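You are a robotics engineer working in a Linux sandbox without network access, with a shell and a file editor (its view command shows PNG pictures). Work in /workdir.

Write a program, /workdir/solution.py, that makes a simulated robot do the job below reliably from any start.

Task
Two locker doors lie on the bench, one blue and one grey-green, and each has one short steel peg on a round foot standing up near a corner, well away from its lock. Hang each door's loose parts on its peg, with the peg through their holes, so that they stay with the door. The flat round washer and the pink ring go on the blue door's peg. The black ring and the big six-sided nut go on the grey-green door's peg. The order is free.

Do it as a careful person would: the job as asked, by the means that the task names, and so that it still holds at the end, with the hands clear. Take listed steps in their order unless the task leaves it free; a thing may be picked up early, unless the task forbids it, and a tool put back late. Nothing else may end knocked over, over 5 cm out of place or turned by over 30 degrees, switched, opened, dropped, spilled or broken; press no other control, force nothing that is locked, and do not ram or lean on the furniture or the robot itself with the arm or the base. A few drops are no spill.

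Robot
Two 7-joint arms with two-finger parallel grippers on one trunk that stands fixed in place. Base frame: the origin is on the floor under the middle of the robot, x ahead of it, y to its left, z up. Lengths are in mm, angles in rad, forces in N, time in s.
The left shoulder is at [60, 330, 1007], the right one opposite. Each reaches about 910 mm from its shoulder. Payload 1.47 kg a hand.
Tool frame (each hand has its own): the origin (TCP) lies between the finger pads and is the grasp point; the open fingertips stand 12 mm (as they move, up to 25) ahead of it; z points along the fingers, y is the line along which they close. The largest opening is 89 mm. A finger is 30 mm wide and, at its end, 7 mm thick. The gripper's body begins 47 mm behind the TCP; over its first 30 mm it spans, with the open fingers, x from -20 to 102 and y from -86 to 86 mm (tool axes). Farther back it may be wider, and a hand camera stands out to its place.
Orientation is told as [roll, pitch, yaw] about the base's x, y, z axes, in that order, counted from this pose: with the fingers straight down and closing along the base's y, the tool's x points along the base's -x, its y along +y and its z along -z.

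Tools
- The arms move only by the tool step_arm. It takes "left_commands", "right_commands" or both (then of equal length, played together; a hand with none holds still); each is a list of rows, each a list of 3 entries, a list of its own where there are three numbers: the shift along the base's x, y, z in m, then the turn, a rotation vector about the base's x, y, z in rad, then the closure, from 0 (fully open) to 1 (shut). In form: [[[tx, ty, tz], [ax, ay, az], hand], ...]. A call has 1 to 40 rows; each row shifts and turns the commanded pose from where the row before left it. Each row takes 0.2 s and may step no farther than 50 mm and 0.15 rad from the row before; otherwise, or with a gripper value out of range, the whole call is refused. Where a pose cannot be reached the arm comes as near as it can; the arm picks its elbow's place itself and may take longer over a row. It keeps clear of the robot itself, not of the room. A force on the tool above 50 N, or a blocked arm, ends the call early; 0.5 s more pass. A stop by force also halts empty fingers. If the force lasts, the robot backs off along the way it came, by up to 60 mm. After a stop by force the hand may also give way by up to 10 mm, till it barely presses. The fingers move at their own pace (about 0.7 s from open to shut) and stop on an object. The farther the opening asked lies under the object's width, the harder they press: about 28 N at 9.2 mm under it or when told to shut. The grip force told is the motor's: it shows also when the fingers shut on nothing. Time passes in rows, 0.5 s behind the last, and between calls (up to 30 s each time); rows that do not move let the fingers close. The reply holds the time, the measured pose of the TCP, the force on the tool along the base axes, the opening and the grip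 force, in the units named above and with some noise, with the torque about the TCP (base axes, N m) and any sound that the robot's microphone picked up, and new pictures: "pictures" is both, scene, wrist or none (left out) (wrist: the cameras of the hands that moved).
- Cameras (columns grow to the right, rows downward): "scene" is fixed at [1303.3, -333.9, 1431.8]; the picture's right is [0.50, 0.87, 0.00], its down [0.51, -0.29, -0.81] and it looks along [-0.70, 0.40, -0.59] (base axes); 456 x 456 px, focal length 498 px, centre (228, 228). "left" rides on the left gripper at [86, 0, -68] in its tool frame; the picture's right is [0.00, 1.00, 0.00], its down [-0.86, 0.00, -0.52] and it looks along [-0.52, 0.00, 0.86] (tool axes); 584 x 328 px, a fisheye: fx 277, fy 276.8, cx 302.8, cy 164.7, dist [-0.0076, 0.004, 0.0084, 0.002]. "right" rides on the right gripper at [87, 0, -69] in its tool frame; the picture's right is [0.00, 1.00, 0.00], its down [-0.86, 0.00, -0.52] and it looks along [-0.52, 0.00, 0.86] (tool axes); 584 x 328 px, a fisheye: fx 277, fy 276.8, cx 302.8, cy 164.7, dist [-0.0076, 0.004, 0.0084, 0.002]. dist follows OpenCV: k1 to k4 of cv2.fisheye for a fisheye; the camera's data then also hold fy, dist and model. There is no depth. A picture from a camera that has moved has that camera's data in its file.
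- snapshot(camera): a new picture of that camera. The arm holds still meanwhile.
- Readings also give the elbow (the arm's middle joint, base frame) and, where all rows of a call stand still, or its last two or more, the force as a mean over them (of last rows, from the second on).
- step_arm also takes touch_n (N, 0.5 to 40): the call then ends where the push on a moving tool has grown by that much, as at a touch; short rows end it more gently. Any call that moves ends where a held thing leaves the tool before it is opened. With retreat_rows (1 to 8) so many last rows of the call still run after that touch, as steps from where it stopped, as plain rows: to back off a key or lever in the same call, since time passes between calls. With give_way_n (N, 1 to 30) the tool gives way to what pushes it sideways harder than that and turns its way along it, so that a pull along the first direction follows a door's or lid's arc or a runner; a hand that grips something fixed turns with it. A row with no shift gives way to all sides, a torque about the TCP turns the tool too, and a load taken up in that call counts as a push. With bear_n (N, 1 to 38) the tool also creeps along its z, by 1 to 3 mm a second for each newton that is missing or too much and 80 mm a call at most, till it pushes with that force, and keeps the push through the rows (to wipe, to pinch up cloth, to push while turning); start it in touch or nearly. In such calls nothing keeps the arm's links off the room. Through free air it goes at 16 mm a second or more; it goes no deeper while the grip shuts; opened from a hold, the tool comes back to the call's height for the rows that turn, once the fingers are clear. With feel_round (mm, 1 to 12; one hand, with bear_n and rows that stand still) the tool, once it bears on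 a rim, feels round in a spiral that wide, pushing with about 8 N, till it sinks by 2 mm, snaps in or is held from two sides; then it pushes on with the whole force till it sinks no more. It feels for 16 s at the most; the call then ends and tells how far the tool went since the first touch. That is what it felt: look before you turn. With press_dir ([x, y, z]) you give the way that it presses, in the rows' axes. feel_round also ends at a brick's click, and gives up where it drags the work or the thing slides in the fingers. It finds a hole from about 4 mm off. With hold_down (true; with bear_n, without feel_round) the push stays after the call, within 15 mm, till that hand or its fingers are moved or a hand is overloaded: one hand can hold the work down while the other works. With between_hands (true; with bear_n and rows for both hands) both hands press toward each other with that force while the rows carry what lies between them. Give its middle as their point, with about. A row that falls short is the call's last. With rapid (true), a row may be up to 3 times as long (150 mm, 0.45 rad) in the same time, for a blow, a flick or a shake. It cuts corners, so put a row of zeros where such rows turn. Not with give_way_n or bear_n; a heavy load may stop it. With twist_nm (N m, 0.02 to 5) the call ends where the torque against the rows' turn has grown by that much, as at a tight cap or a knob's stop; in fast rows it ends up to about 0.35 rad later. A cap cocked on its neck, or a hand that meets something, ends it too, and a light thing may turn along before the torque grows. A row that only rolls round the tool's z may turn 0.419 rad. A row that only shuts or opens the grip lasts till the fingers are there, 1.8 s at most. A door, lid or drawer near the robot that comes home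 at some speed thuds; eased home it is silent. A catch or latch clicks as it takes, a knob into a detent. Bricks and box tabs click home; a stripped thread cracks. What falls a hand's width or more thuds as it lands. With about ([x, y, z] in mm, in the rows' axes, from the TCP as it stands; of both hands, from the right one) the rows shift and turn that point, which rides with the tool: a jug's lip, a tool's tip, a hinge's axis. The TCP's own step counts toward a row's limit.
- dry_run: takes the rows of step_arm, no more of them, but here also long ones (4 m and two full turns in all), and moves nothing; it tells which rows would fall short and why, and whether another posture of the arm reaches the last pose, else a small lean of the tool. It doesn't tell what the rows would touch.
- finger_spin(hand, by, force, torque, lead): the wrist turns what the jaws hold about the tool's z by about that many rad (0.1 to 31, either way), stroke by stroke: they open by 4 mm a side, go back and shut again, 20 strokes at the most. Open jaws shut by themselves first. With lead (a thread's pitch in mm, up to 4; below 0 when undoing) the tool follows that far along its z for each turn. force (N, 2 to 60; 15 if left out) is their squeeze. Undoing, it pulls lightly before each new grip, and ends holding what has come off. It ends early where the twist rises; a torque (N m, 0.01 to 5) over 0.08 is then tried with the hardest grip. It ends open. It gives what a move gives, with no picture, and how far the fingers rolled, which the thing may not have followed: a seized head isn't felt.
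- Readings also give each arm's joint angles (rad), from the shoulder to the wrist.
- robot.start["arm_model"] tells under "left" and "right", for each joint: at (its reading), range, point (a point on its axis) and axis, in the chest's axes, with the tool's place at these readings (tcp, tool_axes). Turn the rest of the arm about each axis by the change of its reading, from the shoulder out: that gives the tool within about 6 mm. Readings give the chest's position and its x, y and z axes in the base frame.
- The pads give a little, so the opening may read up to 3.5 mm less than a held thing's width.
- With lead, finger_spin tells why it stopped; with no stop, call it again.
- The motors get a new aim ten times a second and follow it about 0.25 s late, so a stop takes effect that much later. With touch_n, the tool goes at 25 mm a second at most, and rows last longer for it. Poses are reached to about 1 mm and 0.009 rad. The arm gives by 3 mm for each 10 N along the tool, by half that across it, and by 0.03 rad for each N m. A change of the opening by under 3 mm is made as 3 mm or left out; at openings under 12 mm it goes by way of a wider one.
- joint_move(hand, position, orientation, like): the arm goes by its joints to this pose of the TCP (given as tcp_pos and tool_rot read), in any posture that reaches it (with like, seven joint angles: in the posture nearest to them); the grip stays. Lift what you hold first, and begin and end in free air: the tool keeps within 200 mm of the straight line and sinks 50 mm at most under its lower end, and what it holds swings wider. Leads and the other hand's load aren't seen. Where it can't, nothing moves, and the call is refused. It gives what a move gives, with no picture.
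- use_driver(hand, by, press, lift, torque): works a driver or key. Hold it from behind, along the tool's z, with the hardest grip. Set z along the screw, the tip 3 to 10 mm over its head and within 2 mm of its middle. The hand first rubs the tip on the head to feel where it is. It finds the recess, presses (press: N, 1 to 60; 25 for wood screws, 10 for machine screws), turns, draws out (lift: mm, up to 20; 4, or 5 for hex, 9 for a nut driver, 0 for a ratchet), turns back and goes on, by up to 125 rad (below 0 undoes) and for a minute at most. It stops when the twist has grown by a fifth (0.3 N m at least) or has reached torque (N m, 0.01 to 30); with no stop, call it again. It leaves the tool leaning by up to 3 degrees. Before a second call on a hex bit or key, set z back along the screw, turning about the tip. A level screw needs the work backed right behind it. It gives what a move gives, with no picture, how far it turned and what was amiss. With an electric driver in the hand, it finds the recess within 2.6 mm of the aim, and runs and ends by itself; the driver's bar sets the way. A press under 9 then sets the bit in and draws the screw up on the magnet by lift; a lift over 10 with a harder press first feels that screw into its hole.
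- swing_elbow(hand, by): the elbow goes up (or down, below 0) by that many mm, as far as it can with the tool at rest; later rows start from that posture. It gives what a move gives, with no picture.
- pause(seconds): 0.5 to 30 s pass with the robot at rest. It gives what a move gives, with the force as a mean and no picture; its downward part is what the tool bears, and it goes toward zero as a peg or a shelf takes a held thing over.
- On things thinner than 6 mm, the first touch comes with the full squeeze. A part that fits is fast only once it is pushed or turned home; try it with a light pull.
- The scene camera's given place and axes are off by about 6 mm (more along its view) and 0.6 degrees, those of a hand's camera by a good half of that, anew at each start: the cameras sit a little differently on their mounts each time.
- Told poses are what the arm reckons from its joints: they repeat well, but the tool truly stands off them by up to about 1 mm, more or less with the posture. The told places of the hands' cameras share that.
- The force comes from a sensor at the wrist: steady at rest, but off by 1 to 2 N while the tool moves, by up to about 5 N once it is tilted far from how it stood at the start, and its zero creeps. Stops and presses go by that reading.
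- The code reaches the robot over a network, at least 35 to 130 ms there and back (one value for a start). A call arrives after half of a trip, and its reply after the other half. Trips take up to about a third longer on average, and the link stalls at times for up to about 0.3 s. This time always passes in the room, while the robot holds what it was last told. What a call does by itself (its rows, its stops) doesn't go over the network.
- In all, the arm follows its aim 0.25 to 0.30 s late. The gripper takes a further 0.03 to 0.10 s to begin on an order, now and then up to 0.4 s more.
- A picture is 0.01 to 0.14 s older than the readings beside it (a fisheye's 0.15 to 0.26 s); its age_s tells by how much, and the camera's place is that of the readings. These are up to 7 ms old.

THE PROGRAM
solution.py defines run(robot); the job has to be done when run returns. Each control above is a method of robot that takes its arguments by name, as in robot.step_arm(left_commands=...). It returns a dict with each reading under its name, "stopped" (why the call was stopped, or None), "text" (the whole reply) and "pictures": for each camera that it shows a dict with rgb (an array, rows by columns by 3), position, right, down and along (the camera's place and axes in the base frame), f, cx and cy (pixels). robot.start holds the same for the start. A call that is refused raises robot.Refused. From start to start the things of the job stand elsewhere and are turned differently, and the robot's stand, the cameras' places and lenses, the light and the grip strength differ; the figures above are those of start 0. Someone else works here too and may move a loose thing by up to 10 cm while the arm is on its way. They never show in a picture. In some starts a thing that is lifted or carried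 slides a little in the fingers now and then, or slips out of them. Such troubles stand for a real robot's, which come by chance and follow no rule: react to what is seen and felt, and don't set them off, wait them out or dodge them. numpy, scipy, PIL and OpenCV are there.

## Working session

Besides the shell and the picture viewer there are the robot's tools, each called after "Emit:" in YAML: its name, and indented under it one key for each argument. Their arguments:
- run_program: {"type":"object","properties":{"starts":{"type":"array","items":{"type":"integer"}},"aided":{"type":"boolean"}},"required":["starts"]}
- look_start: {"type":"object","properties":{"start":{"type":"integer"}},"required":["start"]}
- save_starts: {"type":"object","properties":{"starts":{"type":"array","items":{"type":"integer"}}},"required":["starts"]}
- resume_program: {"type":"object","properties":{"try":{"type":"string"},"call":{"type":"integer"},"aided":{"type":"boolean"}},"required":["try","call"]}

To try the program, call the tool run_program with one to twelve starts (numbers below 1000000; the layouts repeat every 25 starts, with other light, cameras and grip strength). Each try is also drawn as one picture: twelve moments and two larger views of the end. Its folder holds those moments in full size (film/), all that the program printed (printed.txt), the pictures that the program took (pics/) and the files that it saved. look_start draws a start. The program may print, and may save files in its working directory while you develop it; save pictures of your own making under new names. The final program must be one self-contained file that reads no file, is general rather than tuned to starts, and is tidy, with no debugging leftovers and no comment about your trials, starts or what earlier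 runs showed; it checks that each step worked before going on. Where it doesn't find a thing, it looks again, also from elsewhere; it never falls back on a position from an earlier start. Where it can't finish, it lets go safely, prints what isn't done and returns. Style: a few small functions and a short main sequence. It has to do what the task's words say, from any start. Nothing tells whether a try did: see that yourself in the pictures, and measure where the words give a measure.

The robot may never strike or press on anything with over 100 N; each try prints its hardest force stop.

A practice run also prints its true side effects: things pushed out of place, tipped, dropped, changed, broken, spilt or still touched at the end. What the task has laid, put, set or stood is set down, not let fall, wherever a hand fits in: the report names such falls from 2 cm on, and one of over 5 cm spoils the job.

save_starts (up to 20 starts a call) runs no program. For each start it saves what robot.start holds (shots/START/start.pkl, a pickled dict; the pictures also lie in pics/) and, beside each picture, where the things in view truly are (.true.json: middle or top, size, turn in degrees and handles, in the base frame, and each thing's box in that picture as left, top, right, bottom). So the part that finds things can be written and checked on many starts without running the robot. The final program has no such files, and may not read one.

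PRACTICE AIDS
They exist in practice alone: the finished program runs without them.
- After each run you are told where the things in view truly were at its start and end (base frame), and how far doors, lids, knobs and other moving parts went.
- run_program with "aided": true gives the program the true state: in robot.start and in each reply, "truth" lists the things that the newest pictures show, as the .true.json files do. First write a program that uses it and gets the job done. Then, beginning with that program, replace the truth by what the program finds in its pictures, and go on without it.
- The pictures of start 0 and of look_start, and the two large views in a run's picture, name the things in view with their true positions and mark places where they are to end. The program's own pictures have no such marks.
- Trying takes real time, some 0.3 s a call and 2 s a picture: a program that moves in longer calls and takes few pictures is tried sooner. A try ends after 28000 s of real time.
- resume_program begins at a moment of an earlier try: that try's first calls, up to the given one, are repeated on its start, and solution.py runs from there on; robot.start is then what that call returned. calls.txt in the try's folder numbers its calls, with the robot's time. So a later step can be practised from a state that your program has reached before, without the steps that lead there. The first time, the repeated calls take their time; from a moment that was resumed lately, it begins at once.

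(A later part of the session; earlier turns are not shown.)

```bash
cd /workdir && cat dev/main.py
```

```text
"""Hang each locker door's loose parts on its peg, guided by the hand cameras and by touch.

Lengths are in mm and angles in rad, in the robot's base frame. A thing's place is the middle of
its top face (a peg's: of its foot). A hand's pose is (x, y, z, heading, tilt): the fingers close
level and lean by tilt from straight down toward the heading, with the camera on their upper side.
"""
from collections import namedtuple
from contextlib import suppress
from itertools import permutations, product

import cv2
import numpy as np
from numpy.linalg import norm
from scipy.optimize import least_squares
from scipy.spatial.transform import Rotation

TILTS, HEADINGS = np.arange(0, 1.16, 0.05), np.arange(-16, 17) / 10

# Size of a thing; then how it is taken: the opening, the tilts that will do and the height of the
# fingertips over its underside. Only upright fingers get hold of the thin washer.
Thing = namedtuple("Thing", "radius hole height opening tilts lift", defaults=[None] * 3)
THINGS = {
    "washer": Thing(16.4, 7.3, 3, 41, TILTS[:1], 0.0),
    "pink ring": Thing(20.5, 12.1, 12, 49, TILTS[6:], 1.5),
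    "black ring": Thing(20.5, 12.1, 12, 49, TILTS[6:], 1.5),
    "nut": Thing(12, 6.7, 13, 33, TILTS[6:], 2.5),
    "peg": Thing(13, 0, 12),
}
# The pegs are short. To have them pass through every hole, the pink ring goes on top of the
# washer and the black ring goes down around the nut.
JOBS = {"blue": ["washer", "pink ring"], "grey-green": ["nut", "black ring"]}

BENCH = 780.0
FOOT_TOP, NUT_TOP, PEG_TIP, DOOR_RIM, CARRY = BENCH + np.array([15, 28, 29, 30, 48])
UP = np.array([0.0, 0.0, 1.0])
CAMERA, CAMERA_LEAN = np.array([86, 0, -68]), 0.545  # in the tool frame
FINGERTIP = np.array([-15, 0, 25.4])  # the lowest edge of the leaning fingers
BETWEEN_TIPS = np.array([-5, 0, 20])
HOVER, NEAR_LOOK, FAR_LOOK = 55, 190, 290
NEAREST_SPOT = 480  # the arms cramp when they look down at the bench from any nearer
SURVEY, SECOND_SURVEY = (np.array([(NEAREST_SPOT + 200 * row, 35 + 105 * column, BENCH)
                                   for column in range(-5, 6) for row in range(3)
                                   if (row + column) % 2 == odd and row + abs(column) <= 5]) for odd in (1, 0))
FAIR_MATCH, GOOD_MATCH = 0.38, 0.5  # scores that do to follow a thing, and to know it
ATTEMPTS = 16

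Match = namedtuple("Match", "score place yaw")


class Setback(Exception):
    """A step did not work; the message says which."""


# ---------------------------------------------------------------- geometry

def level(heading):
    return np.stack([np.cos(heading), np.sin(heading), np.zeros_like(heading)], -1)


def heading_of(way):
    return np.arctan2(way[1], way[0])


def apart(a, b):
    return norm((a - b)[..., :2], axis=-1)


def tool_axes(heading, tilt):
    ahead, cos, sin = level(heading), np.cos(tilt), np.sin(tilt)
    return np.column_stack([cos * ahead + sin * UP, np.cross(ahead, UP), sin * ahead - cos * UP])


def pose_for(point, heading, tilt, tool_point):
    """The pose that brings a point of the tool frame to a point of the room."""
    return np.r_[point - tool_axes(heading, tilt) @ tool_point, heading, tilt]


def raised(pose, by):
    return pose + [0, 0, by, 0, 0]


# ---------------------------------------------------------------- pictures

def project(picture, points, mount=np.zeros(6)):
    """Pixels of points in a fisheye picture; mount shifts and turns the camera from its told place."""
    axes = np.column_stack([picture["right"], picture["down"], picture["along"]])
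    local = ((points - picture["position"]) @ axes - mount[:3]) @ cv2.Rodrigues(mount[3:])[0]
    radius = norm(local[..., :2], axis=-1, keepdims=True) + 1e-9
    angle = np.arctan2(radius, local[..., 2:])
    angle *= np.polyval([*picture["dist"][::-1], 1], angle ** 2)
    return local[..., :2] * angle / radius * [picture["f"], picture["fy"]] + [picture["cx"], picture["cy"]]


def sample(picture, points):
    """Colours at a 2-D array of points; NaN outside the picture."""
    pixels = project(picture, points, picture["mount"]).astype(np.float32)
    colours = cv2.remap(picture["rgb"].astype(np.float32), pixels, None, cv2.INTER_CUBIC,
                        borderValue=(np.nan,) * 3)
    return np.maximum(colours, 0) + 10


def grid(centre, span, scale):
    steps = np.arange(-span * scale, span * scale + 1) / scale
    return centre + np.stack(np.meshgrid(steps, steps, 0, indexing="ij"), -1)[:, :, 0]


def log_colour(picture, place, radius):
    """Median log (red, green, blue) on a level circle."""
    circle = place + radius * level(np.linspace(0, 2 * np.pi, 36))
    return np.log(np.median(sample(picture, circle[None])[0], axis=0))


def wood_warmth(picture):
    """The log of red over blue above which a colour is the bench's wood."""
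    rgb = picture["rgb"][::4, ::4] + 10.0
    return 0.55 * np.percentile(np.log(rgb[..., 0] / rgb[..., 2]), 85)


def has_colour_of(name, picture, place):
    thing = THINGS[name]
    red, green, blue = log_colour(picture, place, thing.radius - 3.5)
    pink, brass = red + blue - 2 * green > 0.2, green - blue > 0.25
    return {"pink ring": pink, "black ring": not pink}.get(name, not (pink or brass))


def edge_field(view, scale):
    """Edges as complex numbers: twice the direction, with a strength that levels off at 1."""
    along_x, along_y = np.gradient(cv2.GaussianBlur(np.sqrt(view), (0, 0), 0.4 + 0.3 * scale), axis=(0, 1))
    field = np.nan_to_num(((along_x + 1j * along_y) ** 2).sum(-1))
    strength = np.sqrt(np.abs(field)) + 1e-6
    return field / (strength * (strength + 0.15 / np.sqrt(scale)))


def outline_kernel(name, yaw, scale):
    """The edge field that a thing's top face gives: its rim and its hole."""
    thing = THINGS[name]
    normals = circle = np.exp(2j * np.pi * (np.arange(120) + 0.5) / 120)
    if name == "nut":
        normals = np.exp(1j * np.pi / 3 * np.round(np.angle(circle) * 3 / np.pi))
    points = thing.radius * circle / (circle / normals).real
    if thing.hole:
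        inner = circle[::4 if name == "nut" else 2]
        points, normals = np.r_[points, thing.hole * inner], np.r_[normals, inner]
    points, normals = points * np.exp(1j * yaw) * scale, normals * np.exp(1j * yaw)
    steps = np.arange(-(thing.radius + 3) * scale, (thing.radius + 3) * scale + 1)[:, None]
    rows, columns = (np.maximum(1 - np.abs(steps - p), 0) for p in (points.real, points.imag))
    return (rows * normals ** 2) @ columns.T / len(points)


def matches(picture, name, around, span, scale, least):
    """Where the thing's outline shows on the level of a place, best first."""
    margin = 26
    field = edge_field(sample(picture, grid(around, span + margin, scale)), scale)
    yaws = np.arange(6 * scale if name == "nut" else 1) * np.pi / (18 * scale)
    scores = np.array([sum(cv2.filter2D(np.float32(part(field)), -1, part(outline_kernel(name, yaw, scale)))
                           for part in (np.real, np.imag)) for yaw in yaws])
    scores = scores[:, margin * scale:-margin * scale, margin * scale:-margin * scale]
    if name == "nut":  # round things fit as well when the outline is turned from flats to corners
        scores = np.minimum(scores, 2.5 * (scores - np.roll(scores, len(yaws) // 2, axis=0)))
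    best, places = scores.max(0), grid(around, span, scale)
    peaks = (best == cv2.dilate(best, np.ones((15 * scale,) * 2))) & (best > least)
    found = [Match(best[i, j], places[i, j], yaws[scores[:, i, j].argmax()]) for i, j in np.argwhere(peaks)]
    return sorted(found, key=lambda m: -m.score)


def see(picture, name, around, span=12):
    """The thing in a close picture, about where it is expected."""
    found = matches(picture, name, around, span, 4, FAIR_MATCH)
    if not found:
        raise Setback(f"the {name} is not where it was expected")
    return found[0]


def intersect(pictures, places, leeway):
    """The point that several pictures show at these places, and the change of the camera's mount
    that suits them best. leeway: how far the point and the mount are likely to be off."""
    pixels = [project(picture, place, picture["mount"]) for picture, place in zip(pictures, places)]
    guess = np.mean(places, axis=0)

    def misfit(scaled):
        point, change = guess + (scaled * leeway)[:3], (scaled * leeway)[3:]
        return np.r_[np.ravel([project(picture, point, picture["mount"] + change) - pixel
                               for picture, pixel in zip(pictures, pixels)]), scaled]

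    change = least_squares(misfit, np.zeros(9)).x * leeway
    return guess + change[:3], change[3:]


def likely_places(pictures, name, tops, taken):
    """The few best places for a thing in pictures from high up, away from the taken ones."""
    found = []
    for picture, top in product(pictures, tops):
        drop = (top - picture["position"][2]) / picture["along"][2]
        middle = picture["position"] + drop * picture["along"]
        found += [m for m in matches(picture, name, middle, 240, 1, GOOD_MATCH)
                  if has_colour_of(name, picture, m.place)]
    places = []
    for match in sorted(found, key=lambda m: -m.score):
        if all(apart(match.place, other) > 22 for other in places + taken):
            places.append(match.place)
    return places[:4]


def edge_strength(picture, points):
    return np.abs(edge_field(sample(picture, points), 1))


def sharp_edges(pictures, place):
    """Points around a place where both pictures show an edge too sharp for grain or shadow."""
    points = grid(place, 70, 1)
    first, second = (edge_strength(picture, points) for picture in pictures)
    return points[np.minimum(first, cv2.dilate(second, np.ones((7, 7)))) > 0.87]


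def new_edges(before, after, points):
    """The edges in a picture that an earlier one from the same place lacks."""
    known = cv2.dilate(edge_strength(before, points), np.ones((5, 5)))
    return np.maximum(edge_strength(after, points) - known, 0)


def map_bench(pictures):
    """Points on the borders of all that stands on the bench, and points with bare wood all around."""
    points = grid(np.r_[SURVEY.mean(0)[:2], DOOR_RIM], 720, 0.5)
    wood = np.zeros(points.shape[:2], bool)
    for picture in pictures:
        red, _, blue = cv2.split(cv2.GaussianBlur(sample(picture, points), (0, 0), 0.6))
        near = apart(points, picture["position"]) < 330
        wood |= near & (np.log(red / blue) > wood_warmth(picture)) & (red > 0.5 * np.median(picture["rgb"]))
    things = cv2.morphologyEx(np.uint8(~wood), cv2.MORPH_OPEN, np.ones((5, 5)))
    borders = things > cv2.erode(things, np.ones((15, 15)))
    return points[borders], points[cv2.dilate(things, np.ones((61, 61))) == 0]


# ---------------------------------------------------------------- the hands

class Hand:
    def __init__(self, robot, side):
        outward = 1 if side == "left" else -1
        self.robot, self.side, self.reply = robot, side, robot.start
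        self.shoulder = np.array([60, 330 * outward, 1007])
        self.rest = np.array([450, 520 * outward, 1020, 0, 0])
        self.rest_joints, self.mount = None, np.zeros(6)
        self.closure, self.tilt = 0.0, 0.0  # the tilt at which a held part is to be set down

    def read(self, name):
        return np.array(self.reply[f"{self.side}_{name}"])

    @property
    def tcp(self):
        return self.read("tcp_pos")

    @property
    def axes(self):
        return Rotation.from_euler("xyz", self.read("tool_rot")).as_matrix() * [-1, 1, -1]

    def where(self, tool_point):
        return self.tcp + self.axes @ tool_point

    def in_tool(self, point):
        return (point - self.tcp) @ self.axes

    def heading_to(self, place):
        return heading_of(place - self.shoulder)

    def reaches(self, pose):
        """Whether the wrist, 247 mm behind the TCP and 76 mm to its side, is well within reach."""
        forward = tool_axes(*pose[3:])[:, 2]
        to_wrist = pose[:3] - 247 * forward - self.shoulder
        return np.hypot(to_wrist @ forward, norm(np.cross(to_wrist, forward)) - 76) < 640

    def first_in_reach(self, poses):
        return next((pose for pose in poses if self.reaches(pose)), poses[-1])

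    def play(self, shift=0 * UP, turn=0 * UP, step=40, rows=1, **options):
        rows = int(np.clip(np.ceil(max(norm(shift) / step, norm(turn) / 0.14)), rows, 40))
        row = [(shift / rows / 1000).tolist(), (turn / rows).tolist(), self.closure]
        self.reply = self.robot.step_arm(**{f"{self.side}_commands": [row] * rows}, **options)

    def turn_to(self, pose):
        return Rotation.from_matrix(tool_axes(*pose[3:]) @ self.axes.T).as_rotvec()

    def move(self, pose):
        for _ in range(3):
            self.play(pose[:3] - self.tcp, self.turn_to(pose))
            if self.reply["stopped"]:
                raise Setback(self.reply["stopped"].split(";")[0])
            if norm(pose[:3] - self.tcp) < 4 and norm(self.turn_to(pose)) < 0.03:
                return
        raise Setback(f"the {self.side} hand fell short of its goal")

    def feel(self, shift, force=2, step=1.5):
        """Go slowly, until a touch."""
        self.play(shift, step=step, touch_n=force)

    def rise(self):
        """Go straight up until the fingertips are clear of the doors."""
        self.play(max(CARRY + 2 - self.where(FINGERTIP)[2], 0) * UP, step=15)

    def grip(self, opening):
        self.closure = 1 - opening / 89
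        self.play()

    def loosen(self):
        self.grip(self.read("finger_gap") + 10)

    def reach_down(self, pose, opening):
        """Lower the open fingers until they touch; returns how far above the pose their tips are."""
        self.tilt = pose[4]
        self.move(raised(pose, HOVER))
        self.grip(opening)
        self.feel(pose[:3] - self.tcp - 8 * UP)
        drawn_back = 0.0027 * (opening - 19) ** 2 * np.cos(pose[4])  # the tips move on arcs
        return self.tcp[2] + drawn_back - pose[2] if self.reply["stopped"] else 0

    def holds(self):
        return self.closure == 1 and self.read("finger_gap") > 1.5

    def look(self):
        self.play(rows=4, pictures="wrist")
        return dict(self.reply["pictures"][self.side], mount=self.mount)

    def look_at(self, place, height, sideways=0, swing=0, least_tilt=0.3):
        heading, self.closure = self.heading_to(place) + swing, 0.0
        eye = place + height * UP + sideways * level(heading + np.pi / 2)
        self.move(self.first_in_reach([
            pose_for(eye - height * np.tan(tilt - CAMERA_LEAN) * level(heading), heading, tilt, CAMERA)
            for tilt in TILTS[TILTS >= least_tilt]]))
        return self.look()

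    def look_closely(self, place):
        return [self.look_at(place, NEAR_LOOK, sideways) for sideways in (-45, 45)]

    def turn_camera_outward(self):
        """Go to rest and make the half turn of the wrist, the way round that its range allows."""
        last_axis = self.robot.start["arm_model"][self.side]["axis"][-1]
        way = np.sign(self.read("joint angles")[-1] * last_axis[2])
< truncated lines 338-455 >
...turn np.array([(max(place[0] - back, NEAREST_SPOT), place[1] + side, BENCH)
                     for back, side in ((0, 0), (80, -40), (80, 40))])


def recheck_peg(bench, door):
    """Have the part that was hung last looked at again; if the peg is bare, find the peg again."""
    if bench.hung[door]:
        bench.hung[door].pop()
        return
    pictures = bench.survey(spots_around(bench.pegs[door]))
    for place in likely_places(pictures, "peg", [FOOT_TOP], []):
        if apart(place, bench.pegs[door]) < 150 and stands_on_door(pictures, place):
            bench.pegs[door] = place
            return


def search(bench, name):
    """Places to try for a part: where it was last, then around there, then all over the bench."""
    tops = BENCH + THINGS[name].height + np.array([0, 20, 40])
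    surveys = [SURVEY if bench.attempts[name] % 2 else SECOND_SURVEY]
    if name in bench.places:
        yield bench.places[name]
        surveys.insert(0, spots_around(bench.places[name]))
    for spots in surveys:
        yield from likely_places(bench.survey(spots), name, tops, bench.others(name))


def find(bench, name, door):
    for place in search(bench, name):
        try:
            seen, bench.edges = inspect(bench.hand_for(place, bench.pegs[door]), name, place)
        except Setback:
            continue
        bench.places[name] = seen.place
        return seen
    return None


# ---------------------------------------------------------------- taking and hanging

def obstacles(bench, name, place, slack=0):
    """Points near a part that the fingers have to keep off; slack is how far off its place may be."""
    circle, size = level(np.linspace(0, 2 * np.pi, 24)), THINGS[name].radius + 5
    points = np.vstack([bench.rims, bench.edges[apart(bench.edges, place) > size + slack],
                        *(peg + THINGS["peg"].radius * circle for peg in bench.pegs.values()),
                        *(at + (THINGS[other].radius + 2) * circle
                          for other, at in bench.places.items() if other != name)])
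    distance = apart(points, place)
    return points[(distance > size) & (distance < 120) & (points[:, 0] > bench.front - 5)]


def plan_grasp(bench, part, place, goal, points, headings, shifts=(0,)):
    """The pose, fingertips level with the part's underside, that leaves the fingers the most room.
    A shift moves the pads along the part."""
    hand, plans = bench.hand, []
    straight = hand.heading_to(place)
    for heading, shift in product(headings[np.abs(headings - straight) < 1.61], shifts):
        for tilt in part.tilts:
            # Leaning fingers end in a wedge; the part belongs in the middle of its width.
            depth, slope = (part.height - part.lift) / 2, np.tan(tilt) + 1e-6
            ahead = (min(depth / slope, 30 * np.cos(tilt)) - depth * slope) / 2 - shift
            pose = pose_for(place - part.height * UP - ahead * level(heading), heading, tilt, FINGERTIP)
            over_goal = pose_for(np.r_[goal[:2], CARRY], hand.heading_to(goal), max(tilt, 0.2), FINGERTIP)
            if all(map(hand.reaches, (pose, raised(pose, HOVER), over_goal))):
                along = (points - place) @ level(heading) + ahead
                across = np.abs((points - place) @ level(heading + np.pi / 2))
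                room = np.max([across - part.opening / 2 - 16, along - 30 * np.cos(tilt), -30 * slope - along], 0)
                repeats = sum(norm((pose - other) * [2, 2, 0, 20, 0]) < 10 for other in bench.tried)
                cost = 3 * abs(heading - straight) + 10 * tilt + 0.3 * abs(shift) + 30 * repeats
                plans.append((room.min(initial=5) - cost, pose))
                break
    return max(plans, key=lambda plan: plan[0])[1] if plans else None


def drag(hand, name, place, points, distance):
    """Hook the shut fingertips into a part's hole and draw it nearer, to where there is room."""
    goals = place + distance * level(np.arange(16) * np.pi / 8)
    goal = max(goals, key=lambda g: apart(points, g).min(initial=45) - 0.2 * apart(g, hand.shoulder))
    hover = place + (HOVER - THINGS[name].height) * UP
    hand.move(hand.first_in_reach([pose_for(hover, hand.heading_to(place), tilt, FINGERTIP) for tilt in TILTS[12:]]))
    hand.grip(0)
    hand.feel(-(HOVER + 5) * UP)
    hand.feel(goal - place - 1.5 * UP, 7, step=3)


def bare_spot(bench, near):
    """A point at carrying height over open bench beside the doors, near a place."""
    spots = bench.bare
    flaws = np.maximum([bench.front + 30 - spots[:, 0], *(80 - apart(spots, at) for at in bench.places.values())], 0)
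    cost = apart(spots, near) + 0.5 * apart(spots, bench.hand.shoulder) + 10 * flaws.sum(0)
    return np.r_[spots[cost.argmin(), :2], CARRY]


def lift(bench, hand):
    """Lift a gripped part, first away from any rim, which may overhang it; tells if there was one."""
    tips = hand.where(BETWEEN_TIPS)
    rim = bench.rims[apart(bench.rims, tips) < 28]
    hand.play(3 * UP)
    if len(rim):
        hand.feel(12 * level(heading_of(tips - rim.mean(0))), 3)
    hand.feel(25 * UP, 4, step=3)
    if hand.reply["stopped"] or not hand.holds():
        hand.loosen()
        raise Setback("it did not come up with the fingers")
    hand.rise()
    return len(rim) > 0


def let_go(bench):
    """Get the hand clear, and set down on the open bench what it still holds."""
    hand = bench.hand
    hand.play(rows=3)
    hand.rise()
    if hand.holds():
        spot = bare_spot(bench, hand.tcp)
        heading = hand.heading_to(spot)
        if hand.read("finger_gap") < 18:  # held by its faces: turn it, to take it by its rim next
            heading += np.copysign(np.pi / 2, heading_of(hand.axes[:, 0]) - heading)
        pose = hand.first_in_reach([pose_for(spot, heading, tilt, FINGERTIP) for tilt in hand.tilt + TILTS[:5]])
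        hand.play(pose[:3] - hand.tcp, hand.turn_to(pose))
    if hand.holds():
        hand.feel((BENCH - CARRY - 8) * UP)
        hand.loosen()
        hand.rise()


def set_aside(bench, name, place, slack=0):
    """Grip a part however it lies, and lay it on the open bench."""
    hand, part = bench.hand, THINGS[name]._replace(opening=THINGS[name].opening + 2 * slack, tilts=TILTS)
    pose = plan_grasp(bench, part, np.r_[place[:2], BENCH + part.height], bare_spot(bench, place),
                      obstacles(bench, name, place, slack), hand.heading_to(place) + HEADINGS,
                      range(-12 - slack, 13 + slack, 2))
    if pose is None:
        raise Setback("it is out of reach")
    bench.tried.append(pose)
    if hand.reach_down(pose, part.opening) > 10:
        raise Setback("there was no room for the fingers")
    hand.play((part.lift + 0.6 * slack) * UP)
    hand.grip(0)
    at_rim = lift(bench, hand)
    if slack and not at_rim and hand.read("finger_gap") > 18:  # with nothing to lean on, it stood on edge
        hand.tilt += 0.8
    let_go(bench)


def lay_flat(bench, name):
    """A part that is not found may lean or stand on edge: lay down what is new near its last place."""
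    if name in bench.places:
        nearest = np.argsort(apart(SURVEY, bench.places[name]))[:4]
        points = grid(np.r_[bench.places[name][:2], FOOT_TOP], 150, 1)
        change = sum(new_edges(bench.first_pictures[view], picture, points)
                     for view, picture in zip(nearest, bench.survey(SURVEY[nearest])))
        for other in bench.others(name):
            change[apart(points, other) < 32] = 0
        change = cv2.GaussianBlur(change, (0, 0), THINGS[name].radius)
        if change.max() > 0.055:
            place = points.reshape(-1, 3)[change.argmax()]
            bench.edges = sharp_edges(bench.hand_for(place).look_closely(place), place)
            set_aside(bench, name, place, 12)
            raise Setback("it had to be laid flat")
    bench.attempts[name] += 4  # an odd number in all, so that the next search looks from elsewhere
    raise Setback("it was not found")


def pick(bench, hand, name, seen, door):
    """Take a part and lift it; returns its place in the tool frame."""
    part, points = THINGS[name], obstacles(bench, name, seen.place)
    headings = seen.yaw + np.arange(-3.5, 3) * np.pi / 3 if name == "nut" else hand.heading_to(seen.place) + HEADINGS
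    pose = plan_grasp(bench, part, seen.place, bench.pegs[door], points, headings)
    if pose is None:
        drag(hand, name, seen.place, points, 60)
        raise Setback("it had to be drawn nearer")
    above = hand.reach_down(pose, part.opening)
    place = seen.place + (above < 7) * above * UP
    for match in matches(hand.look(), name, place, 12, 4, FAIR_MATCH)[:1]:  # a door's rim may hide it
        place = match.place
    if apart(place, seen.place) > 6:
        raise Setback("it has moved")
    if above >= 7:
        bench.tried.append(pose)
        hand.rise()
        if bench.attempts[name] % 3 == 2:
            drag(hand, name, seen.place, points, 25)
        else:
            set_aside(bench, name, seen.place)
        raise Setback("there was no room for the fingers")
    hand.play(part.lift * UP)
    hand.grip(0)
    if not abs(hand.read("finger_gap") - 2 * part.radius) < 7:
        hand.grip(part.opening)
        raise Setback("the fingers did not get it")
    held = hand.in_tool(place)
    lift(bench, hand)
    if seen.place[2] - part.height > BENCH + 6.5:
        let_go(bench)
        raise Setback("it lay on something and may be held askew")
    return held


def bring(hand, name, held, place, heading):
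    """Move a held part to a place and look at it there; returns the picture and where it is held."""
    if hand.holds():
        hand.move(hand.first_in_reach([pose_for(place, heading, tilt, held) for tilt in hand.tilt + TILTS[:5]]))
        picture = hand.look()
    if not hand.holds():
        raise Setback("it slipped out of the fingers")
    return picture, hand.in_tool(see(picture, name, hand.where(held)).place)


def lies_on_peg(name, place, peg):
    part = THINGS[name]
    return apart(place, peg) < part.radius and place[2] - part.height < PEG_TIP - 6


def lower_onto_peg(hand, name, held, seat, force):
    """Lower a part until it rests on the seat around the peg; tells whether it got there."""
    hover = np.r_[seat[:2], CARRY + THINGS[name].height]
    _, held = bring(hand, name, held, hover, hand.heading_to(seat))
    hand.play(hover - 8 * UP - hand.where(held), step=5)
    hand.feel((seat[2] - CARRY) * UP, force)
    return lies_on_peg(name, see(hand.look(), name, hand.where(held)).place, seat)


def work_around_nut(hand, name, held, nut, attempt):
    """Work a ring down around the nut; tells whether it got there.

    The ring's hole has six flats that just fit the nut's. One of them is dipped beside the nut and
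    pushes it against the peg, which lines the two up; then the ring is levelled and pressed home.
    The fingers' gap tells how far those flats are turned from the pads, but not which way.
    """
    part, sixth = THINGS[name], np.pi / 3
    skew = sixth / 2 - np.arccos(min(hand.read("finger_gap") / (2 * part.radius), 1))
    to_flat = np.pi / 2 + (-1) ** attempt * (skew + (0, 0.2, -0.2)[attempt // 2])
    flat = nut.yaw + sixth * np.round((hand.heading_to(nut.place) + to_flat - nut.yaw) / sixth)
    push, dip = level(flat), 0.25 * np.cross(level(flat), UP)
    _, held = bring(hand, name, held, np.r_[nut.place[:2], CARRY + part.height], flat - to_flat)
    edge = hand.in_tool(hand.where(held) - part.height * UP - part.hole * push)
    beside_nut = nut.place - (part.hole + 7) * push
    hand.play(beside_nut + 14 * UP - hand.where(edge), dip, rows=3, about=(hand.axes @ edge).tolist())
    hand.feel(beside_nut - 10 * UP - hand.where(edge))
    hand.feel(15 * push + 1.5 * UP, 4, step=1)
    hand.play(1.5 * push, -dip, rows=8, about=(hand.axes @ edge).tolist())
    levelled = hand.tcp[2]
    hand.feel(-6 * UP, 10, step=1)
    if hand.tcp[2] > levelled - 1.5:
        return False
    hand.play(-3.5 * push)
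    hand.feel(-14 * UP, 15)
    return True


def hang(bench, hand, name, held, door):
    """Carry a part to its peg, seat it there and let go."""
    peg, hung, height, force = bench.pegs[door], bench.hung[door], THINGS[name].height, 2
    short_of_peg = np.r_[peg[:2], CARRY + height] - 58 * level(hand.heading_to(peg))
    for attempt in range(6):
        picture, held = bring(hand, name, held, short_of_peg, hand.heading_to(peg))
        if "nut" in hung and not matches(picture, "nut", np.r_[peg[:2], NUT_TOP], 20, 4, GOOD_MATCH):
            hung.remove("nut")  # it sticks in the ring, so the two are pressed onto the peg together
            force = 15
        seat = np.r_[peg[:2], FOOT_TOP + sum(THINGS[other].height for other in hung)]
        base = see(picture, hung[-1] if hung else "peg", seat, 20)
        peg[:2] = base.place[:2]
        if (work_around_nut(hand, name, held, base, attempt) if "nut" in hung
                else lower_onto_peg(hand, name, held, base.place, force)):
            bench.places[name] = hand.where(held)
            hand.grip(THINGS[name].opening)
            hand.rise()
            return
        if "nut" in hung:  # resting on the nut shows how high the ring is held
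            held = hand.in_tool(np.r_[hand.where(held)[:2], NUT_TOP + height])
        hand.rise()
    raise Setback("it did not go onto the peg")


def work_on(bench, name, door):
    """Find a part. It counts as hung once it is seen on its peg; until then, take it there."""
    try:
        seen = find(bench, name, door)
        if seen and lies_on_peg(name, seen.place, bench.pegs[door]):
            bench.hung[door].append(name)
            return
        if seen:
            hang(bench, bench.hand, name, pick(bench, bench.hand, name, seen, door), door)
        else:
            lay_flat(bench, name)
    except Setback as setback:
        print(f"Setback with the {name}: {setback}.")
        recover(bench, bench.hand, name, door)
    bench.attempts[name] += 1


def recover(bench, hand, name, door):
    """Get the hand clear, and note what has to be looked at again."""
    at_the_part, failed_at_peg = hand.closure > 0, hand.holds()
    let_go(bench)
    if at_the_part:
        bench.places[name] = np.r_[hand.where(BETWEEN_TIPS)[:2], BENCH + THINGS[name].height]
    hand.park()
    if failed_at_peg:
        recheck_peg(bench, door)


def run(robot):
    bench = Bench(robot)
    try:
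        for hand in bench.hands:
            hand.turn_camera_outward()
        find_pegs(bench)
        find_parts(bench)
        while bench.to_do():
            work_on(bench, *bench.to_do()[0])
        for hand in bench.hands:
            hand.park()
    except (Setback, robot.Refused) as setback:
        print(f"Stopping: {setback}.")
        let_go(bench)
    for door, names in JOBS.items():
        for name in names:
            print(f"The {name} is {'on' if name in bench.hung[door] else 'NOT seen on'} the {door} door's peg.")
```

```bash
cd /workdir && cat dev/hook.py && cat dev/show.py && cat dev/ed.py && ls runs | tail -20
```

```text
# ======== development logging (not part of the final program) ========
import pickle as _pk, traceback as _tb
_LOG=[]; _PICS=[]; _T={}
_N={'washer':'washer','handle ring':'pink ring','black handle ring':'black ring','big nut':'nut',"blue locker door's stay stud":'bluepeg',"teal locker door's stay stud":'tealpeg'}
def _l(*a): _LOG.append(' '.join(str(np.round(x,2).tolist()) if isinstance(x,(np.ndarray,float,np.floating)) else str(x) for x in a))
_play=Hand.play
def _hplay(s,*a,**k):
    _play(s,*a,**k); r=s.reply
    for t in r.get('truth') or []:
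        if t['name'] in _N: _T[_N[t['name']]]=t
    _l(f"  {r['time_s']:6.1f} {s.side[0]} tcp",s.tcp,'rot',s.read('tool_rot'),'gap',s.read('finger_gap'),'F',s.read('ft_force'),'q',np.round(s.read('joint angles'),1),('STOP '+r['stopped'][:110]) if r['stopped'] else '', 'PIC%d'%len(_PICS) if 'pictures' in k else '',' '.join(f"{n[:3]}({t['centre'][0]:.0f},{t['centre'][1]:.0f},{t['foot_top_z'][0]:.0f} y{t['yaw']:.0f} t{t['tilt']})" for n,t in _T.items() if s.read('finger_gap')<60 and 'peg' not in n and norm(t['centre']-s.tcp)<50))
Hand.play=_hplay
_look=Hand.look
def _hlook(s):
    p=_look(s); p['n']=len(_PICS); p['truth']={_N[t['name']]:t for t in s.reply.get('truth') or [] if t['name'] in _N}; p['tcp']=s.tcp; p['axes']=s.axes; p['gap']=s.read('finger_gap'); _PICS.append(p); return p
Hand.look=_hlook
_see=see
def see(picture,name,around,*a,**k):
    try: m=_see(picture,name,around,*a,**k)
    except Setback:
        _l('    see',picture['n'],name,'FAILED around',around,picture['truth'].get(name,{}).get('centre','')); picture.setdefault('fits',[]).append((name,around,None)); raise
    picture.setdefault('fits',[]).append((name,around,m._asdict()))
    ts=[t for n,t in picture['truth'].items() if n==name or name=='peg' and n.endswith('peg')]
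    e=''
    if ts:
        t=min(ts,key=lambda t:apart(np.array(t['centre']),m.place)); e=f"ERR {np.round(m.place-[*t['centre'][:2],795 if name=='peg' else t['foot_top_z'][1]],1).tolist()} tilt {t['tilt']}"
    _l('    see',picture['n'],name,round(float(m.score),2),m.place,'d',m.place-around,e); return m
def _wrap(n):
    f=globals()[n]
    def g(*a,**k):
        _l(n.upper(),*[x for x in a if isinstance(x,str) or isinstance(x,np.ndarray) and x.size<6])
        try: r=f(*a,**k)
        except Setback as e: _l(n.upper(),'SETBACK',e); raise
        _l(n.upper(),'->',r[0].place if n=='inspect' else r if not isinstance(r,list) else [np.round(x).tolist() for x in r]); return r
    globals()[n]=g
for _n in ('likely_places','inspect','calibrate','plan_grasp','drag','set_aside','lift','let_go','bare_spot','lay_flat','pick','hang','lower_onto_peg','work_around_nut'): _wrap(_n)
_cal=calibrate
def calibrate(h,p):
    r=_cal(h,p); _l('MOUNT',h.side,h.mount*[1,1,1,1e3,1e3,1e3]); return r
_run=run; _print=print
def print(*a):
    _l('PRINT',*a)
    if ' is on the ' not in a[0]: _print(*a)
def run(robot):
    try: _run(robot)
    except Exception: _print(_tb.format_exc()[-900:])
    if _T: _print('TRUE',' | '.join(f"{n} {(np.array(_T[n]['centre'][:2])-_T[p]['centre'][:2]).astype(int).tolist()} z{_T[n]['foot_top_z'][0]:.0f} t{_T[n]['tilt']}" for n,p in (('washer','bluepeg'),('pink ring','bluepeg'),('nut','tealpeg'),('black ring','tealpeg')) if n in _T and p in _T))
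    open('log.txt','w').write('\n'.join(_LOG)); _pk.dump(_PICS,open('log.pkl','wb'))
import sys,re
# usage: show.py run from_pattern n [all]
L=open(f'runs/{sys.argv[1]}/log.txt').read().split('\n')
a,b=int(sys.argv[2]),int(sys.argv[3])
for i,l in enumerate(L[a:b],a):
    if re.search(r'gap 8[789]',l) and 'STOP' not in l and len(sys.argv)<5: continue
    l=re.sub(r' q \[.*?\]','',l) if len(sys.argv)<5 else l
    l=re.sub(r'STOP stopped in (row \d+) \(\w+ hand\): (the force on the tool changed by as much as was asked)?',r'STOP \1 ',l).replace('; the commanded pose now','|').replace('np.float32','').replace('np.float64','').replace(', ',' ')
    l=re.sub(r'\|.*?(?= (was|pin|nut|bla)\(|$)','',l); print(i,re.sub(r' +',' ',l)[:170])
s=open('dev/main.py').read()
def rep(a,b):
    global s
    assert s.count(a)==1,(s.count(a),a); s=s.replace(a,b)
def between(a,b,new):
    global s
    i=s.index(a); j=s.index(b,i); s=s[:i]+new+s[j:]
def save(): open('dev/main.py','w').write(s)
016_start41
016_start42
016_start43
017_start25
017_start27
017_start33
018_start25
018_start27
018_start33
019_start27
019_start44
019_start55
020_start50
020_start52
020_start53
020_start56
020_start57
020_start59
020_start63
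020_start69
```

```bash
cd /workdir && sed -n 335,460p dev/main.py
```

```text
        last_axis = self.robot.start["arm_model"][self.side]["axis"][-1]
        way = np.sign(self.read("joint angles")[-1] * last_axis[2])
        for heading in (np.pi, np.pi / 2, 0):
            self.move(np.r_[self.rest[:3], way * heading, 0])
        self.rest_joints = self.read("joint angles").tolist()

    def park(self):
        """Go to rest, in the posture that the arm first had there."""
        if norm(self.tcp - self.rest[:3]) > 20:
            self.play(max(self.rest[2] - 30 - self.tcp[2], 0) * UP)
            with suppress(self.robot.Refused):
                self.reply = self.robot.joint_move(hand=self.side, position=self.rest[:3].tolist(),
                                                   orientation=[0, 0, np.pi], like=self.rest_joints)
            self.move(self.rest)


# ---------------------------------------------------------------- finding things

class Bench:
    """The two hands, and what is known about the things before them."""

    def __init__(self, robot):
        self.hands = [Hand(robot, side) for side in ("left", "right")]
        self.places, self.pegs = {}, {}
        self.hung = {door: [] for door in JOBS}
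        self.attempts = {name: 0 for name in THINGS}
        self.tried = []  # grasps that are not worth repeating
        self.first_pictures = self.rims = self.bare = self.edges = None

    def hand_for(self, *places):
        """The hand that has the shorter reach to these places; the other gets out of its way."""
        self.hands.sort(key=lambda hand: apart(np.array(places), hand.shoulder).max())
        self.hands[1].park()
        return self.hand

    @property
    def hand(self):
        """The hand that is at work."""
        return self.hands[0]

    @property
    def front(self):
        """The x of the doors' near edges. Before them there is only bench, and then its edge."""
        return min(peg[0] for peg in self.pegs.values()) - 90

    def survey(self, spots):
        return [self.hand_for(spot).look_at(spot, FAR_LOOK, least_tilt=0.5) for spot in spots]

    def others(self, name):
        return [place for other, place in self.places.items() if other != name]

    def to_do(self):
        return [(name, door) for door, names in JOBS.items() for name in names
                if name not in self.hung[door] and self.attempts[name] < ATTEMPTS]


def inspect(hand, name, place):
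    """Measure a thing's place, height and turn from two close pictures, and the edges around it."""
    pictures = hand.look_closely(place)
    for _ in range(2):
        found = [see(picture, name, place, 16) for picture in pictures]
        place, _ = intersect(pictures, [m.place for m in found], np.r_[50, 50, 50, np.zeros(6)])
    if apart(found[0].place, found[1].place) > 2.5 or place[2] < BENCH + THINGS[name].height - 8:
        raise Setback(f"two pictures of the {name} do not agree")
    best = max(found, key=lambda m: m.score)
    if best.score < GOOD_MATCH or not any(has_colour_of(name, picture, place) for picture in pictures):
        raise Setback(f"that is not the {name}")
    return best._replace(place=place), sharp_edges(pictures, place)


def calibrate(hand, peg):
    """Look at a peg from several sides, to learn its place and how the camera sits on the hand."""
    views = ((175, -90, -0.8, 0.35), (175, 90, -0.8, 0.35), (145, 0, 0, 0), (175, 0, 0, 0.6),
             (175, -90, 0.8, 0.35), (175, 90, 0.8, 0.35))
    pictures = [hand.look_at(peg, *view) for view in views]
    for _ in range(2):
        places = [see(picture, "peg", peg, 18).place for picture in pictures]
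        peg, change = intersect(pictures, places, np.r_[50, 50, 0.7, 3, 3, 7, [0.005] * 3])
        hand.mount += change  # in place, so that it also holds for the pictures taken so far
    return peg


def find_pegs(bench):
    """Survey the bench, tell the doors apart by colour and calibrate each hand on its nearer peg."""
    pictures = []
    for spots in (SURVEY, SECOND_SURVEY):
        pictures += bench.survey(spots)
        pegs = [place for place in likely_places(pictures, "peg", [FOOT_TOP], [])
                if stands_on_door(pictures, place)][:2]
        if len(pegs) == 2:
            break
    else:
        raise Setback("the two pegs were not found")
    first, second = (np.array([log_colour(picture, peg, 32) for picture in pictures]) for peg in pegs)
    if np.nanmedian((first - second) @ [0, -1, 1]) < 0:
        pegs.reverse()
    bench.pegs, bench.first_pictures = dict(zip(JOBS, pegs)), pictures
    for hand, other in permutations(bench.hands):
        other.park()
        door = min(JOBS, key=lambda d: apart(bench.pegs[d], hand.shoulder))
        bench.pegs[door] = calibrate(hand, bench.pegs[door])


def find_parts(bench):
    """Map the bench from the first pictures, and note where each part seems to lie."""
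    bench.rims, bench.bare = map_bench(bench.first_pictures)
    for name in ("pink ring", "black ring", "washer", "nut"):
        taken = [*bench.pegs.values(), *bench.others(name)]
        for place in likely_places(bench.first_pictures, name, [BENCH + THINGS[name].height], taken)[:1]:
            bench.places[name] = place


def stands_on_door(pictures, place):
    picture = min(pictures, key=lambda p: apart(p["position"], place))
    red, _, blue = log_colour(picture, place - 12 * UP, 32)
    return red - blue < wood_warmth(picture)


def spots_around(place):
    return np.array([(max(place[0] - back, NEAREST_SPOT), place[1] + side, BENCH)
                     for back, side in ((0, 0), (80, -40), (80, 40))])


def recheck_peg(bench, door):
    """Have the part that was hung last looked at again; if the peg is bare, find the peg again."""
    if bench.hung[door]:
```

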